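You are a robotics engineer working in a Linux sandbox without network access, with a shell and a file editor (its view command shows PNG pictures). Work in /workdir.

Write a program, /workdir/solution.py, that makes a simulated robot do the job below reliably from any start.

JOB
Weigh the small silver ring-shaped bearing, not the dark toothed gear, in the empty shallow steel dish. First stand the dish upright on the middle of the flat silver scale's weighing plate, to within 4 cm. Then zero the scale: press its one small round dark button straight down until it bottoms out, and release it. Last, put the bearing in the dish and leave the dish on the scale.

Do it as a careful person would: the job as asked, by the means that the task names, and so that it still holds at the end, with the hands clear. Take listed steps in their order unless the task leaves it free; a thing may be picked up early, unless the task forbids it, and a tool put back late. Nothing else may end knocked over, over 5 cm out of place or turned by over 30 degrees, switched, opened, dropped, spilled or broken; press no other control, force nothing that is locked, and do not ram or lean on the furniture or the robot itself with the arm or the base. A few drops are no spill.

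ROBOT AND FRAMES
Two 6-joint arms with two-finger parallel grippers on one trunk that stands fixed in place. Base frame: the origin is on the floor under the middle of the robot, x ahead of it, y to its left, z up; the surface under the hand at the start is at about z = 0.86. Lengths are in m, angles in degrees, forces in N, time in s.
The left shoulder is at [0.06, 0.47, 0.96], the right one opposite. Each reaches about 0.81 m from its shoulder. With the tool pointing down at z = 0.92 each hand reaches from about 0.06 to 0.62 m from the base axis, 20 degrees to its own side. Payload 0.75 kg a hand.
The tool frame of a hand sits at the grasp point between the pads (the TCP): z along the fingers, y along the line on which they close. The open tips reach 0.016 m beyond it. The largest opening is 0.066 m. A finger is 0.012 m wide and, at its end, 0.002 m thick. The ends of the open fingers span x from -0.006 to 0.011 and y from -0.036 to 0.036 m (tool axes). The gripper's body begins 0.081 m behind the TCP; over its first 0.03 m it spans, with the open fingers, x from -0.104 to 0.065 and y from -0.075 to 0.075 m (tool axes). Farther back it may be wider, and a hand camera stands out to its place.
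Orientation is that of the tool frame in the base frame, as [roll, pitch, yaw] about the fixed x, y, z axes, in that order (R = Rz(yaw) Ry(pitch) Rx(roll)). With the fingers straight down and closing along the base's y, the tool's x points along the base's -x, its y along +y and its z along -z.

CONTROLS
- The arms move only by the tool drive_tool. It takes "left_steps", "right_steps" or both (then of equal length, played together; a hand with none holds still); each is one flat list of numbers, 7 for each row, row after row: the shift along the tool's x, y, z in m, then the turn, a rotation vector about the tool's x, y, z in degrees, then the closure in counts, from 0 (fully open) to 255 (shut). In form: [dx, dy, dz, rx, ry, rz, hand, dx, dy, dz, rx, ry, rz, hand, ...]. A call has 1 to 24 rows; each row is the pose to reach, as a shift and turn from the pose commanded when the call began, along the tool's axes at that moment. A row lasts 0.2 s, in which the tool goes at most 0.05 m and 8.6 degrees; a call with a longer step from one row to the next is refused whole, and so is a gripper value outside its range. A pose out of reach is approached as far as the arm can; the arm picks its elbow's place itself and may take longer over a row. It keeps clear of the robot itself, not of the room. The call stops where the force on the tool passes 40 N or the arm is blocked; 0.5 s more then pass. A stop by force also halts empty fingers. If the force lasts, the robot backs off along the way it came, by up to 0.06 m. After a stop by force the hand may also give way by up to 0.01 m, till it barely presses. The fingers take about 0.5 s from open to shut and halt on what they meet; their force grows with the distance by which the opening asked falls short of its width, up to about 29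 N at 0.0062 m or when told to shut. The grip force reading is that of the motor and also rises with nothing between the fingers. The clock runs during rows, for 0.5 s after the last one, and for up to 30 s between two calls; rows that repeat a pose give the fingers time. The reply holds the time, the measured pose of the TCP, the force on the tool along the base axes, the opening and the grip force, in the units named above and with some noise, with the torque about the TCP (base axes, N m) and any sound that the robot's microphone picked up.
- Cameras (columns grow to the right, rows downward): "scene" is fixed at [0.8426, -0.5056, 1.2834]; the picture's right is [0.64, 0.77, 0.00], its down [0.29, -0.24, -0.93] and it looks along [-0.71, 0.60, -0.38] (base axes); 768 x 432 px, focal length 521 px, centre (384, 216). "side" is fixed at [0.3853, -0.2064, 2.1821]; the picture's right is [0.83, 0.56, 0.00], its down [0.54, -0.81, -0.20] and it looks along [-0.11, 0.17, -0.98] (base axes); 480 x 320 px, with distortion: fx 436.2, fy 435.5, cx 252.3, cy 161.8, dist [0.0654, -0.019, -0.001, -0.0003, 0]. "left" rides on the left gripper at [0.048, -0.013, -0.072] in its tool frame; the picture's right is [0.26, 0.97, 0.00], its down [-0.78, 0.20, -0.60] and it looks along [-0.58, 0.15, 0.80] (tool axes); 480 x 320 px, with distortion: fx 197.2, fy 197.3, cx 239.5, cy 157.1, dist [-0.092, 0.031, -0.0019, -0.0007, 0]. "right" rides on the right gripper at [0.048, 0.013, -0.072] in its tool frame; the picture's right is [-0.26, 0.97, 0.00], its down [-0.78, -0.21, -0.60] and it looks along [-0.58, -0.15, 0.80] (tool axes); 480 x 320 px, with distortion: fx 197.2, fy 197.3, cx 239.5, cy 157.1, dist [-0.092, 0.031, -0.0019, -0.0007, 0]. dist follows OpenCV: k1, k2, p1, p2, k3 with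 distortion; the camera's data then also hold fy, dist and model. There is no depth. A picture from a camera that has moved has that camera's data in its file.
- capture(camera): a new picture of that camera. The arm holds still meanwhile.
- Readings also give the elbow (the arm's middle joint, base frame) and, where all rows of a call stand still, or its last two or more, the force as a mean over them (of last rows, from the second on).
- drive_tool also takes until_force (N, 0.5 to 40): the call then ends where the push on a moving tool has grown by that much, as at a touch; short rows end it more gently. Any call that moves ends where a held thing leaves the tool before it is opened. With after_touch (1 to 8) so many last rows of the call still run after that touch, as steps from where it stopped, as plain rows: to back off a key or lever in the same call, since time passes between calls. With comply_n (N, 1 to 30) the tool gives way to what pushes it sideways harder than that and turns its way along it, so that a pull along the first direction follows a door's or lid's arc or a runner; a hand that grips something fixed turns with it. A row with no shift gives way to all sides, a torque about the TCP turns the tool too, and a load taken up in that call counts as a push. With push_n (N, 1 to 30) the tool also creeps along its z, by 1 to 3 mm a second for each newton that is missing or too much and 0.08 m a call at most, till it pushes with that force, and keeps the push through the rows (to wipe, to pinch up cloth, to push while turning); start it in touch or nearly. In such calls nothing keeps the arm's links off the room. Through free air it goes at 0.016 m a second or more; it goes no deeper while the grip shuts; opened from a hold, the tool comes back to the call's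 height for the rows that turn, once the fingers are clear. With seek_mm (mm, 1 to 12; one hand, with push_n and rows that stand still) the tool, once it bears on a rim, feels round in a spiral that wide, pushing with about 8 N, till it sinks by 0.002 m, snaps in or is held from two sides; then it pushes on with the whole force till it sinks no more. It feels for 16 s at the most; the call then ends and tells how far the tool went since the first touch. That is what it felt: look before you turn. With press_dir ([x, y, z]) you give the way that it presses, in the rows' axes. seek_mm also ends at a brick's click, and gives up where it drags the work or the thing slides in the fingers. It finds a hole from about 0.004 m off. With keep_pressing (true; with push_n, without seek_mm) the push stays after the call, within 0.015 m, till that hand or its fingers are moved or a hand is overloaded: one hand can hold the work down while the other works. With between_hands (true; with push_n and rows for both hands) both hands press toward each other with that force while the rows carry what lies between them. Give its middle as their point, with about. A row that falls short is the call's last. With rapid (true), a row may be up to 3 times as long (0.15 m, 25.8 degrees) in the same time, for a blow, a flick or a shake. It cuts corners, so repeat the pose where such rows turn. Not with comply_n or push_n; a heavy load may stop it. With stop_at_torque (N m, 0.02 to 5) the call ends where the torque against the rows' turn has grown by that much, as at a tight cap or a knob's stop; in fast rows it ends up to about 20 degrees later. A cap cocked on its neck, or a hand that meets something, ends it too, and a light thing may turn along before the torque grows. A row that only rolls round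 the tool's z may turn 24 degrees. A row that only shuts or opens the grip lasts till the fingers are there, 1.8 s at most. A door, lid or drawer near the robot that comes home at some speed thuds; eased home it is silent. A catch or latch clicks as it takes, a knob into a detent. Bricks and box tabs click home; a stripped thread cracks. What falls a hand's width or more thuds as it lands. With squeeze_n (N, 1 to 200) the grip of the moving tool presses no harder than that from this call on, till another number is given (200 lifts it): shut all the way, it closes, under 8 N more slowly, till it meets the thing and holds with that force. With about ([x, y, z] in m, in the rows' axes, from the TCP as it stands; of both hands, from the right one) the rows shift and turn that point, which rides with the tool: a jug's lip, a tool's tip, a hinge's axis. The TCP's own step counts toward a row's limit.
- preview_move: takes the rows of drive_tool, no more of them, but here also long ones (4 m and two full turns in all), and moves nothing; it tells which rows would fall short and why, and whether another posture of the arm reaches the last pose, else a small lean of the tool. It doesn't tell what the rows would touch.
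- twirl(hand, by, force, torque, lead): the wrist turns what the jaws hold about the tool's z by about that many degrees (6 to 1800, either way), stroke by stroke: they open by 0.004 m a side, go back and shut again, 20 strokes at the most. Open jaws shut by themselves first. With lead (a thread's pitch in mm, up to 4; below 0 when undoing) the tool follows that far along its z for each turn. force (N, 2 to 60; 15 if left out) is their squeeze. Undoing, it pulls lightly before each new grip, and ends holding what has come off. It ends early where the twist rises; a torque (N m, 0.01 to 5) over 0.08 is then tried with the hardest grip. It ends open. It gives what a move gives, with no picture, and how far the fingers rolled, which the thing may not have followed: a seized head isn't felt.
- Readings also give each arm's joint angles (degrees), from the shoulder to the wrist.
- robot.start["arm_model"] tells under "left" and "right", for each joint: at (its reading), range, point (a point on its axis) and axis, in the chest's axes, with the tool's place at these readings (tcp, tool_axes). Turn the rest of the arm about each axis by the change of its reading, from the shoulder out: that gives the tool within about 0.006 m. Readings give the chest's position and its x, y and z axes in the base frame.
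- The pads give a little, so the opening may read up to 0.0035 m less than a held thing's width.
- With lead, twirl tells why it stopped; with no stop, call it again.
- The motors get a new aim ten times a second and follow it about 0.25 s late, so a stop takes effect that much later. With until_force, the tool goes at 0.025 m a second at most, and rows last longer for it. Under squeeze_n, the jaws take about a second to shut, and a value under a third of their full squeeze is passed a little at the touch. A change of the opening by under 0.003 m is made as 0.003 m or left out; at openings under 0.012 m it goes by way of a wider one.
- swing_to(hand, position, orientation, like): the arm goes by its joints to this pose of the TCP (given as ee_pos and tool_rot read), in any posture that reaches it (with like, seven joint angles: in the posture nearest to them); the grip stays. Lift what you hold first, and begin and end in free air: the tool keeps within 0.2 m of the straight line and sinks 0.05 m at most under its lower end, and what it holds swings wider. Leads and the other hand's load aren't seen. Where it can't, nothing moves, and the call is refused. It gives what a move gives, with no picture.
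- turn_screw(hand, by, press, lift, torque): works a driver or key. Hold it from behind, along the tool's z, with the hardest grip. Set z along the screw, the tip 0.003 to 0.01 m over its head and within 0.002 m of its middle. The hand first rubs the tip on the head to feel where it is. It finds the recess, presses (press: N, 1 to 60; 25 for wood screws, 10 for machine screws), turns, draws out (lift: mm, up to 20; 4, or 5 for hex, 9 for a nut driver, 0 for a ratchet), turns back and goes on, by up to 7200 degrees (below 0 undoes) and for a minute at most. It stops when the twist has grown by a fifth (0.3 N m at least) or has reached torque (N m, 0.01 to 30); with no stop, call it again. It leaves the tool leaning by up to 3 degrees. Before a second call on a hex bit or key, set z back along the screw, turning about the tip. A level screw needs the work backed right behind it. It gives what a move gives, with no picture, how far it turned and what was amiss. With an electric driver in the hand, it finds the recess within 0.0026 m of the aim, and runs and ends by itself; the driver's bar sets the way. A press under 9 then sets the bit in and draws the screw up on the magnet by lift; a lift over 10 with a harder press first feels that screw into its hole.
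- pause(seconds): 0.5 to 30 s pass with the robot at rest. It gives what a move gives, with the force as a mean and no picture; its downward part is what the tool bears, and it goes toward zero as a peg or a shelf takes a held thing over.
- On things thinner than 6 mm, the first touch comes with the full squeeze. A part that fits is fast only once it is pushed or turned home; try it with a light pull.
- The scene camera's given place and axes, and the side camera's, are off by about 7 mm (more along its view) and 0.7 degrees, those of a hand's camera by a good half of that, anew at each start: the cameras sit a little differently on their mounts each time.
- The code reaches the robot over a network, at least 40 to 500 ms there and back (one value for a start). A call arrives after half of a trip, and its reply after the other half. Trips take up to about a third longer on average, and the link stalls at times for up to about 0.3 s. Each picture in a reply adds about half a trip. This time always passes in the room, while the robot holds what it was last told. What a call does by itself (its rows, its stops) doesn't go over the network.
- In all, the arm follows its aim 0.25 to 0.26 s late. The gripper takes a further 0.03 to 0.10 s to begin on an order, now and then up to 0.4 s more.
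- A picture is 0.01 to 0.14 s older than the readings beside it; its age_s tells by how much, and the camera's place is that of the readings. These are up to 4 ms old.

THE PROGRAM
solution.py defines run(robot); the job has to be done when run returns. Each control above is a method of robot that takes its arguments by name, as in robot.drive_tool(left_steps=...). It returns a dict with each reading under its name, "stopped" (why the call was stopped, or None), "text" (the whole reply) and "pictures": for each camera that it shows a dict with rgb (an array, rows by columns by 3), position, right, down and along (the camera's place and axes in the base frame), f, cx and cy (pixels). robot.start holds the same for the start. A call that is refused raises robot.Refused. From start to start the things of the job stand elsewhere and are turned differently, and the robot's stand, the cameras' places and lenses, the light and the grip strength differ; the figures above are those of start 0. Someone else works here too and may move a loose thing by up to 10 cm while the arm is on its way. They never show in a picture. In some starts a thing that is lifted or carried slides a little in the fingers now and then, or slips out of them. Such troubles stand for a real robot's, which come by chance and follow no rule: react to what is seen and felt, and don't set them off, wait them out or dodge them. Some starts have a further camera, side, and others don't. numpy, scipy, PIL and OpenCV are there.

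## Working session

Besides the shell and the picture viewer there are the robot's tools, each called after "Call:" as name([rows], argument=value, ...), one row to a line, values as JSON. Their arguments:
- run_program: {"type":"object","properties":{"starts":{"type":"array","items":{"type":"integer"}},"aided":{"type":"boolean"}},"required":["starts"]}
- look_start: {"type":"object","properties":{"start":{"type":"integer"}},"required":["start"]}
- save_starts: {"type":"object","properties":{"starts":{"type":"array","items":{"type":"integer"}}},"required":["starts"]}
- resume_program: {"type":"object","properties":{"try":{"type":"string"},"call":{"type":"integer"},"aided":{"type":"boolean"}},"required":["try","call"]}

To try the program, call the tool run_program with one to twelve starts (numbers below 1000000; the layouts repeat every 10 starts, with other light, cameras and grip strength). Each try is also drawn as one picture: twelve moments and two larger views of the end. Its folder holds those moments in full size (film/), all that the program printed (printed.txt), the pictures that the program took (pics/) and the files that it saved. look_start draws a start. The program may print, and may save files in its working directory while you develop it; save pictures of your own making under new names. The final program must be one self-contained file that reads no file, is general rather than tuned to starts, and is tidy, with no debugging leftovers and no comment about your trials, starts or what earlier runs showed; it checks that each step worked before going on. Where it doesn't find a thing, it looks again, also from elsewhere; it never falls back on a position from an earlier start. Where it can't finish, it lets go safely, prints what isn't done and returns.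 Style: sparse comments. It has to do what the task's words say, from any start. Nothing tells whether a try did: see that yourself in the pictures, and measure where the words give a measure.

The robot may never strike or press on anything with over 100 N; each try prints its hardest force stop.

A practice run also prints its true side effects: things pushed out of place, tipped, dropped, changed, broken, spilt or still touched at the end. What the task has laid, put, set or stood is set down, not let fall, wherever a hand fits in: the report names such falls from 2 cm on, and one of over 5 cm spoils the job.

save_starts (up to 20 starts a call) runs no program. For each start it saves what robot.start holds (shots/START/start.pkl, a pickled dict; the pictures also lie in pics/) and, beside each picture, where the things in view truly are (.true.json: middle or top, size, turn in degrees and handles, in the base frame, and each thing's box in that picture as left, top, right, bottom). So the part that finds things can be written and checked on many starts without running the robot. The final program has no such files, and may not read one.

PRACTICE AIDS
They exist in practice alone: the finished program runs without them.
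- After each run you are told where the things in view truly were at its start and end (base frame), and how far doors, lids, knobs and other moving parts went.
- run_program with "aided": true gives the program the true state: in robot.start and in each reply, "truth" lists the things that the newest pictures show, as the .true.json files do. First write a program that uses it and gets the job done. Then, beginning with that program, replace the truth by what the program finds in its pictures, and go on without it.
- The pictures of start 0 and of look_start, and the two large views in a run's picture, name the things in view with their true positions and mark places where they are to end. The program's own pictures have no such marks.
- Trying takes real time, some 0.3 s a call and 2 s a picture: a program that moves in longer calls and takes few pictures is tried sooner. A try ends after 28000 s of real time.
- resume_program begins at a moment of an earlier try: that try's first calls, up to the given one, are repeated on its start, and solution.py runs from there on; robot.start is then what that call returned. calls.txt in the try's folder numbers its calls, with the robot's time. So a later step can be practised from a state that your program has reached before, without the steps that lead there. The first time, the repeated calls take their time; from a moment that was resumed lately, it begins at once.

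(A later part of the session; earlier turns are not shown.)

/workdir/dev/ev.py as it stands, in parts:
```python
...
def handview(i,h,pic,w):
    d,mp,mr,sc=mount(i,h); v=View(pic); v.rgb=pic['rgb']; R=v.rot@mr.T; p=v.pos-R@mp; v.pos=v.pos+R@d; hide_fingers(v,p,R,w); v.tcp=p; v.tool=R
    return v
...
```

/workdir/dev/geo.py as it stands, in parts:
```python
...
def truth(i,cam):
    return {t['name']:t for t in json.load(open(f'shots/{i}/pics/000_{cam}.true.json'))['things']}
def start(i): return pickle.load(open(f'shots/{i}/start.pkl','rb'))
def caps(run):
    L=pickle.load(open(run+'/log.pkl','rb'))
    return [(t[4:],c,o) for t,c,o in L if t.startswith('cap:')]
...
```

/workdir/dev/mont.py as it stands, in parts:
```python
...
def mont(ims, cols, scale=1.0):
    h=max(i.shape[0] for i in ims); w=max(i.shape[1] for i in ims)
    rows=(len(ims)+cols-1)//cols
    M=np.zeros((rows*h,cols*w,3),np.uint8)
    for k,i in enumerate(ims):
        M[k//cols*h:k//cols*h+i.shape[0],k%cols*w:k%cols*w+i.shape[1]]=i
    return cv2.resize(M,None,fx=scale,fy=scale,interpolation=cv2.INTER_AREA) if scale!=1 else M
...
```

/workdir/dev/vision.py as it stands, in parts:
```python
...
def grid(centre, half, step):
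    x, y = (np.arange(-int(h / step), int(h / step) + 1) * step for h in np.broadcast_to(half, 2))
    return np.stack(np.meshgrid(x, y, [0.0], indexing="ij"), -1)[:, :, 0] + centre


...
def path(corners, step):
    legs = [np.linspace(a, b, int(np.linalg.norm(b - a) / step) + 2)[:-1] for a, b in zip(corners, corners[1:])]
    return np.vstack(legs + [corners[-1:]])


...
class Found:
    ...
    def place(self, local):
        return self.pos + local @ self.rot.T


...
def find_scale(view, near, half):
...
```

View /workdir/start0/pics/000_scene.png

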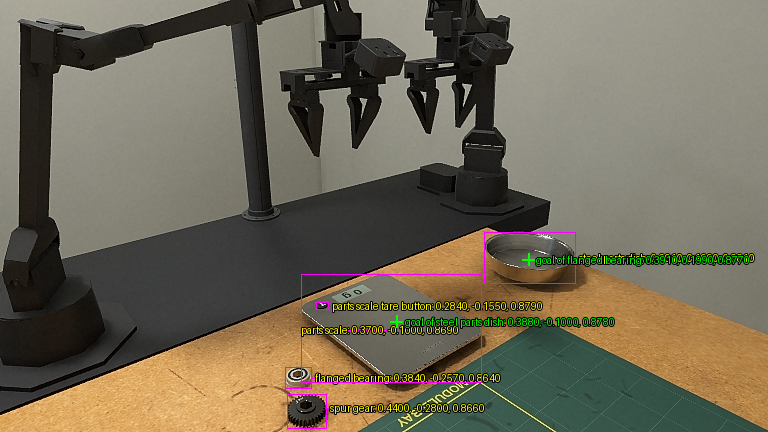

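View /workdir/dev/v.png

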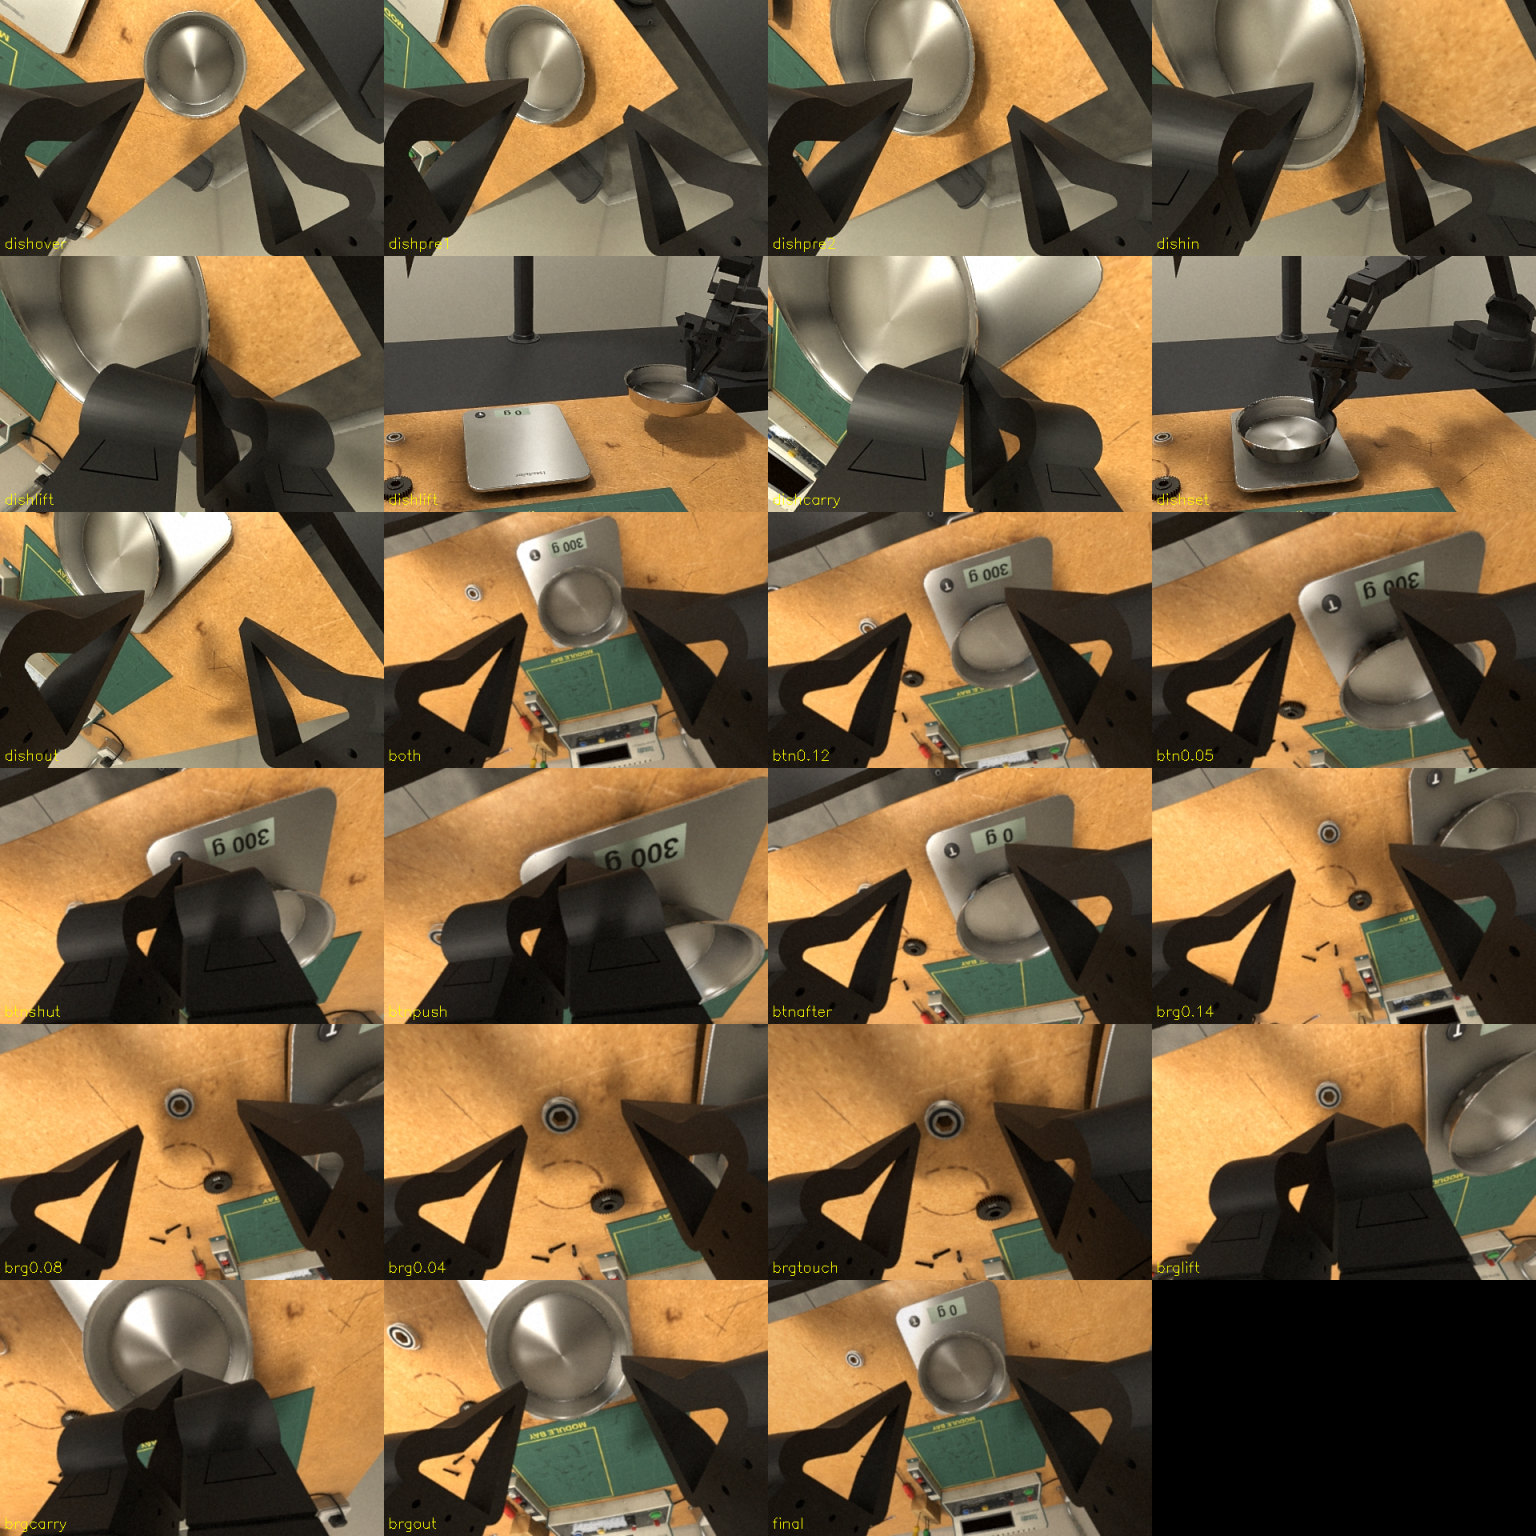

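```bash
cd /workdir; python dev/ev2.py; python - <<'E'
import sys; sys.path.insert(0,'dev')
from geo import *
for i in range(10):
    s=start(i); T={}
    for c in s['pictures']: T.update(truth(i,c))
    print(i,list(s['pictures']),{k[-8:]:np.round(v['centre'],3).tolist() for k,v in T.items() if 'centre' in v})
print(json.dumps(list(truth(0,'scene').values())))
print(start(0)['arm_model'])
print(start(0).keys())
E
```

```text
== start 1
lscale    S 0.74 d( -23   6   9) r(  1.4  4.1 -2.6)
dishover  D 1.10 d( -14  -7   2) r( -2.1  1.0 -0.0)
dishpre1  D 0.98 d( -10  -6   4) r( -2.5  2.1  0.0)
dishpre2  D 0.65 d(  -4  -5   2) r( -2.0  0.0  0.0)
dishin    D 0.15 d(  -4  -1  -4) r(  1.4  0.3  0.0)
dishlift  D                    --                   
dishcarry D                    --                   
dishout   D 0.34 d(   1  32 -16) r( -0.3 -0.7 -0.0)
both      S 0.62 d(  -3  -8  -2) r( -0.8  2.1  1.0) D 0.79 d(  -1  -8  -8) r(  1.4  0.7  0.0)
btn0.12   S 0.60 d(  -2  -7  -5) r( -0.6  0.7  0.4) D 0.56 d(  -1  -6 -11) r( -3.7  1.3 -0.0)
btn0.05   S 0.53 d(   1  -6  -4) r(  1.1  0.3  0.4)
btnafter  S 0.60 d(  -1  -6  -6) r( -0.2  0.4  0.3)
brg0.14   B 0.81 d(  -4  -1  -3) r( -0.0  0.2 -0.0)
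brg0.08   B 0.79 d(  -3  -2  -2) r( -0.1  0.1 -0.0)
brg0.04   B 0.82 d(  -2  -2  -2) r(  0.0  1.1  0.0)
brgtouch  B 0.86 d(  -2  -2  -1) r( -0.0  1.2  0.0)
brgcarry  D 0.36 d(   5  -3   3) r(  1.0  0.2 -0.0)
final     S 0.58 d(  -3  -7  -2) r( -0.7  2.2  0.9) D 0.81 d(  -1  -8  -7) r(  2.0  0.4  0.0)
== start 4
lscale    S 0.73 d( -13 -10  17) r(  0.1 -1.3  0.8)
dishover  D 1.39 d(  -5 -16   4) r( -1.6 -0.4 -0.0)
dishpre1  D 1.19 d(  -3  -9  10) r( -3.3  0.1  0.0)
dishpre2  D 0.73 d(  -0  -5   9) r( -3.4 -0.2  0.0)
dishin    D                    --                   
dishlift  D                    --                   
dishcarry D                    --                   
dishout   D 0.31 d( -13 -19 -18) r(  2.2  1.7 -0.0)
both      S 0.79 d( -11   6  -2) r(  1.8  2.5 -3.7) D 0.77 d(  -5  -3  -9) r( -0.3  3.4 -0.0)
btn0.12   S 0.76 d(  -6   2  -3) r(  2.3  2.0 -5.0) D 0.38 d(  -2 -12  -9) r( -0.2 -0.7  0.0)
btn0.05   S 0.66 d(  -3  -1  -3) r(  2.1  1.0 -5.5)
btnafter  S 0.74 d(  -5   1  -4) r(  2.2  1.7 -5.1)
brg0.14   B 0.91 d(  -7   6  -1) r(  0.1  0.1  0.0)
brg0.08   B 0.86 d(  -5   3  -0) r(  0.5  0.4 -0.0)
brg0.04   B 0.85 d(  -4   1   0) r(  0.9  0.7 -0.0)
brgtouch  B 0.86 d(  -3   0  -0) r(  1.1  0.7 -0.0)
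brgcarry  D 0.80 d(  -3  -0   1) r(  1.9  1.1  0.0)
final     S 0.68 d( -11   6  -2) r(  1.9  2.4 -3.8) D 0.79 d(  -4  -4  -6) r(  2.7  1.8  0.0)
== start 5
lscale    S 0.61 d(  23  22   0) r(  4.1 -0.4  3.8)
dishover  D 1.46 d(  11  18   1) r(  2.3 -1.2 -0.0)
dishpre1  D 1.05 d(  -3  28   6) r( -2.5  4.7  0.0)
dishpre2  D 1.16 d(  -0   6  -8) r(  3.9 -0.9  0.0)
dishin    D 0.27 d( -11   1  -9) r(  0.4 -1.5 -0.0)
dishlift  D                    --                   
dishcarry D                    --                   
dishout   D 0.57 d(   2  36  10) r( -1.0  1.5  0.0)
both      S 0.78 d(  16 -23  -4) r( -4.3 -1.9 -0.0) D 0.79 d(  15 -21  -3) r( -1.7 -1.4 -0.0)
btn0.12   S 0.68 d(  14 -18  -6) r( -4.0 -1.9  1.3) D 0.62 d(  18 -15 -13) r( -5.0 -2.7 -0.0)
btn0.05   S 0.66 d(  11 -12  -6) r( -3.7 -2.9  2.4)
btnafter  S 0.65 d(  13 -16  -6) r( -3.7 -3.5  2.4)
brg0.14   B 0.82 d(   6 -19  -0) r( -0.5 -0.0 -0.0)
brg0.08   B 0.90 d(   5 -13  -0) r( -1.2  0.1 -0.0)
brg0.04   B 0.89 d(   4 -10  -1) r( -1.8 -0.2 -0.0)
brgtouch  B 0.88 d(   4  -9  -2) r( -2.3 -0.3 -0.0)
brgcarry  D 0.55 d(  14 -13   0) r(  0.4  2.7 -0.0)
final     S 0.77 d(  15 -23  -3) r( -4.5 -1.7  0.5) D 0.85 d(  15 -22  -3) r( -1.2 -1.4  0.0)
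0 ['scene', 'right', 'left', 'side'] {'rts dish': [0.391, 0.199, 0.881], 'e button': [0.284, -0.155, 0.879], ' bearing': [0.384, -0.257, 0.864], 'ts scale': [0.37, -0.1, 0.869], 'pur gear': [0.44, -0.28, 0.866], 'r drawer': [0.455, -0.06, 0.71]}
1 ['scene', 'right', 'left', 'side'] {'rts dish': [0.326, 0.229, 0.881], 'e button': [0.284, -0.155, 0.879], ' bearing': [0.267, -0.356, 0.864], 'ts scale': [0.37, -0.1, 0.869], 'pur gear': [0.44, -0.28, 0.866], 'ap screw': [0.57, -0.437, 0.864], 'test mat': [0.655, -0.103, 0.861], 'r drawer': [0.455, -0.06, 0.71]}
2 ['scene', 'right', 'left', 'side'] {'rts dish': [0.433, 0.147, 0.881], 'e button': [0.284, -0.205, 0.879], ' bearing': [0.279, -0.324, 0.864], 'pur gear': [0.44, -0.33, 0.866], 'ts scale': [0.37, -0.15, 0.869], 'ap screw': [0.57, -0.487, 0.864], 'test mat': [0.655, -0.153, 0.861], 'r drawer': [0.455, -0.11, 0.71]}
3 ['scene', 'right', 'left', 'side'] {'rts dish': [0.417, 0.089, 0.881], 'e button': [0.334, -0.155, 0.879], ' bearing': [0.361, -0.277, 0.864], 'ts scale': [0.42, -0.1, 0.869], 'pur gear': [0.49, -0.28, 0.866], 'ap screw': [0.614, -0.365, 0.864]}
4 ['scene', 'right', 'left', 'side'] {'rts dish': [0.356, 0.148, 0.881], 'e button': [0.334, -0.155, 0.879], ' bearing': [0.3, -0.287, 0.864], 'ts scale': [0.42, -0.1, 0.869], 'pur gear': [0.49, -0.28, 0.866], 'ap screw': [0.587, -0.388, 0.864]}
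5 ['scene', 'right', 'left', 'side'] {'rts dish': [0.345, 0.16, 0.881], 'e button': [0.284, -0.155, 0.879], ' bearing': [0.312, -0.294, 0.864], 'pur gear': [0.44, -0.28, 0.866], 'ts scale': [0.37, -0.1, 0.869], 'ap screw': [0.57, -0.437, 0.864], 'test mat': [0.655, -0.103, 0.861], 'r drawer': [0.455, -0.06, 0.71]}
6 ['scene', 'right', 'left', 'side'] {'rts dish': [0.409, 0.25, 0.881], 'e button': [0.284, -0.105, 0.879], ' bearing': [0.25, -0.309, 0.864], 'ts scale': [0.37, -0.05, 0.869], 'pur gear': [0.44, -0.23, 0.866], 'ap screw': [0.564, -0.315, 0.864]}
7 ['scene', 'right', 'left', 'side'] {'rts dish': [0.331, 0.186, 0.881], 'e button': [0.284, -0.155, 0.879], ' bearing': [0.362, -0.31, 0.864], 'ts scale': [0.37, -0.1, 0.869], 'pur gear': [0.44, -0.28, 0.866], 'ap screw': [0.564, -0.365, 0.864], 'r drawer': [0.455, -0.06, 0.71]}
8 ['scene', 'right', 'left', 'side'] {'rts dish': [0.347, 0.212, 0.881], 'e button': [0.284, -0.155, 0.879], ' bearing': [0.279, -0.222, 0.864], 'ts scale': [0.37, -0.1, 0.869], 'pur gear': [0.44, -0.28, 0.866], 'r drawer': [0.455, -0.06, 0.71], 'ap screw': [0.564, -0.365, 0.864], 'test mat': [0.655, -0.103, 0.861]}
9 ['scene', 'right', 'left', 'side'] {'rts dish': [0.444, 0.104, 0.881], 'e button': [0.334, -0.155, 0.879], ' bearing': [0.345, -0.301, 0.864], 'ts scale': [0.42, -0.1, 0.869], 'pur gear': [0.49, -0.28, 0.866], 'ap screw': [0.614, -0.365, 0.864]}
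[{"name": "steel parts dish", "centre": [0.391, 0.199, 0.881], "size": [0.15, 0.146, 0.042], "yaw": -58.0, "tilt": 0, "foot_top_z": [0.86, 0.902], "box": [484, 232, 575, 283]}, {"name": "parts scale pan", "top": [0.388, -0.1, 0.878], "size": [0.146, 0.14], "yaw": -90.0}, {"name": "parts scale tare button", "centre": [0.284, -0.155, 0.879], "handles": [[0.284, -0.155, 0.881]], "moves": "slides", "axis": [0.0, 0.0, -1.0], "now": -0.0, "shut_open": [0.0, 0.002], "box": [316, 302, 328, 309]}, {"name": "flanged bearing", "centre": [0.384, -0.257, 0.864], "size": [0.03, 0.03, 0.009], "yaw": -32.0, "tilt": 0, "foot_top_z": [0.86, 0.869], "box": [285, 367, 311, 388]}, {"name": "parts scale", "centre": [0.37, -0.1, 0.869], "size": [0.17, 0.22, 0.018], "yaw": -90.0, "tilt": 0, "foot_top_z": [0.86, 0.878], "box": [301, 274, 481, 382]}, {"name": "spur gear", "centre": [0.44, -0.28, 0.866], "size": [0.043, 0.043, 0.012], "yaw": -90.0, "tilt": 0, "foot_top_z": [0.86, 0.872], "box": [287, 394, 326, 428]}, {"name": "gear drawer", "centre": [0.455, -0.06, 0.71], "handles": [[0.207, -0.06, 0.724]], "moves": "slides", "axis": [-1.0, 0.0, 0.0], "now": 0.0, "shut_open": [0.0, 0.4]}]
{'left': {'at': [59.87, 13.76, 0.0, 60.96, 0.11, 105.96, 59.83], 'range': [[-175.0, 175.0], [-104.0, 70.0], [0.0, 0.0], [2.0, 178.0], [-175.0, 175.0], [-105.0, 126.0], [-175.0, 175.0]], 'point': [[0.06, 0.47, -0.0481], [0.06, 0.47, 0.0], [0.06, 0.47, 0.0], [0.1248, 0.3583, 0.2772], [0.2217, 0.1914, 0.33], [0.2701, 0.108, 0.3563], [0.2693, 0.109, 0.2516]], 'axis': [[0.0, 0.0, -1.0], [0.8649, 0.502, 0.0], [0.0, 0.0, 0.0], [0.8649, 0.502, 0.0], [-0.4842, 0.8343, -0.2636], [0.8651, 0.5015, -0.0019], [0.0076, -0.0092, 0.9999]], 'slides': [False, False, False, False, False, False, False], 'tcp': [0.2687, 0.1098, 0.1566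], 'tool_axes': [[-1.0, 0.0004, 0.0068], [0.0005, 1.0, 0.0092], [-0.0068, 0.0092, -0.9999]]}, 'right': {'at': [59.86, 13.68, 0.0, 61.14, 0.06, 105.76, 59.76], 'range': [[-175.0, 175.0], [-104.0, 70.0], [0.0, 0.0], [2.0, 178.0], [-175.0, 175.0], [-105.0, 126.0], [-175.0, 175.0]], 'point': [[0.06, -0.47, -0.048], [0.06, -0.47, 0.0], [0.06, -0.47, 0.0], [0.1247, -0.3586, 0.2774], [0.2216, -0.1916, 0.3298], [0.27, -0.1082, 0.3559], [0.2694, -0.1091, 0.2512]], 'axis': [[0.0, 0.0, 1.0], [-0.8648, 0.5021, 0.0], [0.0, 0.0, 0.0], [-0.8648, 0.5021, 0.0], [0.4846, 0.8347, 0.2618], [-0.865, 0.5018, 0.0011], [-0.0061, -0.0083, -0.9999]], 'slides': [False, False, False, False, False, False, False], 'tcp': [0.2689, -0.1098, 0.1562], 'tool_axes': [[-1.0, -0.0013, 0.0053], [-0.0014, 1.0, -0.0083], [-0.0053, -0.0083, -1.0]]}}
dict_keys(['stopped', 'text', 'time', 'left_ee_pos', 'left_tool_rot', 'left_wrist_force', 'left_ft_torque', 'left_grip_width', 'left_grasp_force', 'left_joint angles', 'left_elbow', 'right_ee_pos', 'right_tool_rot', 'right_wrist_force', 'right_ft_torque', 'right_grip_width', 'right_grasp_force', 'right_joint angles', 'right_elbow', 'chest position', 'chest axes', 'pictures', 'arm_model'])
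```

```bash
cd /workdir; cat > dev/ev3.py <<'E'
import sys; sys.path.insert(0,'dev')
from ev import *
ims=[]
for run,i in [('004',1),('004',2),('004',3),('004',4),('004',5),('004',9)]:
    for t,h,o in caps(f'runs/{run}_start{i}'):
        if t not in('both','final','lscale'): continue
        T={x['name']:x for x in o['truth']}; v=handview(i,h,o['pictures'][h],o['arm'][h+'_grip_width'])
        if 'parts scale tare button' not in T: continue
        b=np.array(T['parts scale tare button']['centre'])-[0,0,0.001]; f=find_scale(v,b,0.1)
        if f is None: print(i,t,None); continue
        tones,seen=v.at(f.place(grid(DISPLAY,[0.0095,0.028],0.0005)))
        L=tones[...,0]; paper=np.percentile(L,85,axis=0); paper=np.percentile(L,85)
        col=1-np.percentile(L,10,axis=0)/paper
        ink=np.flatnonzero(col>0.5*col.max())
        print(i,t,'%.2f'%f.score,f.matched.round(2),f.seen.round(2),'seen %.2f'%seen.mean(),'contrast %.2f'%col.max(),'width',(ink[-1]-ink[0])*0.5,ink[0]*.5,ink[-1]*.5)
        ims.append(cv2.cvtColor(cv2.resize(np.clip(L[::-1,::-1],0,255).astype(np.uint8),None,fx=2,fy=2),cv2.COLOR_GRAY2BGR))
a=mont(ims,6)
ims=[]
for run,i in [('004',1),('004',2),('004',3),('004',4),('004',5),('004',9)]:
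    for t,h,o in caps(f'runs/{run}_start{i}'):
        if t!='brg0.14': continue
        T={x['name']:x for x in o['truth']}; v=handview(i,h,o['pictures'][h],o['arm'][h+'_grip_width'])
        b=np.array(T['flanged bearing']['centre']); b[2]=0.86
        tones,seen=v.at(grid(b,0.11,0.001)[::-1,::-1])
        r=tones[...,1]/(tones[...,0]+25)
        ims.append(np.vstack([cv2.cvtColor(np.clip(x,0,255).astype(np.uint8),cv2.COLOR_GRAY2BGR) for x in (tones[...,0],r*300,255*(r>0.6*np.percentile(r[seen],75))*seen)]))
cv2.imwrite('dev/v.png',mont([a,mont(ims,6)],1))
E
python dev/ev3.py
```

```text
1 lscale 0.74 [1.   0.78 0.74] [1.   1.   0.75] seen 1.00 contrast 0.79 width 28.0 12.5 40.5
1 both 0.62 [1.   0.96 0.62] [1.   0.79 0.67] seen 0.97 contrast 0.54 width 49.0 3.5 52.5
1 final 0.58 [1.   0.95 0.58] [1.   0.72 0.67] seen 0.93 contrast 1.00 width 41.0 15.0 56.0
2 lscale 0.94 [1.   1.   0.94] [1.   1.   0.38] seen 1.00 contrast 0.67 width 29.5 13.5 43.0
2 both 0.79 [1.   0.94 0.79] [1.   0.93 0.71] seen 1.00 contrast 0.61 width 49.0 3.5 52.5
2 final 0.76 [1.   0.93 0.76] [1.   0.76 0.69] seen 0.94 contrast 1.00 width 41.5 14.5 56.0
3 lscale None
3 both 0.70 [1.   0.97 0.7 ] [1.   1.   0.73] seen 1.00 contrast 0.56 width 49.5 3.0 52.5
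3 final 0.70 [1.   0.95 0.7 ] [1.   0.98 0.7 ] seen 1.00 contrast 0.59 width 29.5 13.5 43.0
4 lscale 0.73 [1.   0.97 0.73] [1.   0.5  0.69] seen 0.53 contrast 0.85 width 43.0 13.0 56.0
4 both 0.79 [1.   0.95 0.79] [1.   0.64 0.64] seen 0.89 contrast 1.00 width 52.0 4.0 56.0
4 final 0.68 [1.   0.97 0.68] [1.   0.6  0.64] seen 0.84 contrast 1.00 width 41.5 14.5 56.0
5 lscale 0.61 [1.   0.61 0.9 ] [1.   0.71 0.73] seen 0.80 contrast 0.81 width 32.0 11.5 43.5
5 both 0.78 [1.   0.95 0.78] [1.   1.   0.87] seen 1.00 contrast 0.59 width 49.0 3.5 52.5
5 final 0.77 [1.   1.   0.77] [1.   1.   0.84] seen 1.00 contrast 0.60 width 29.5 13.5 43.0
9 lscale None
9 both 0.83 [1.   1.   0.83] [1.   1.   0.84] seen 1.00 contrast 0.72 width 49.5 4.0 53.5
9 final 0.75 [1.   0.97 0.75] [1.  1.  0.8] seen 1.00 contrast 0.73 width 29.5 14.0 43.5
```

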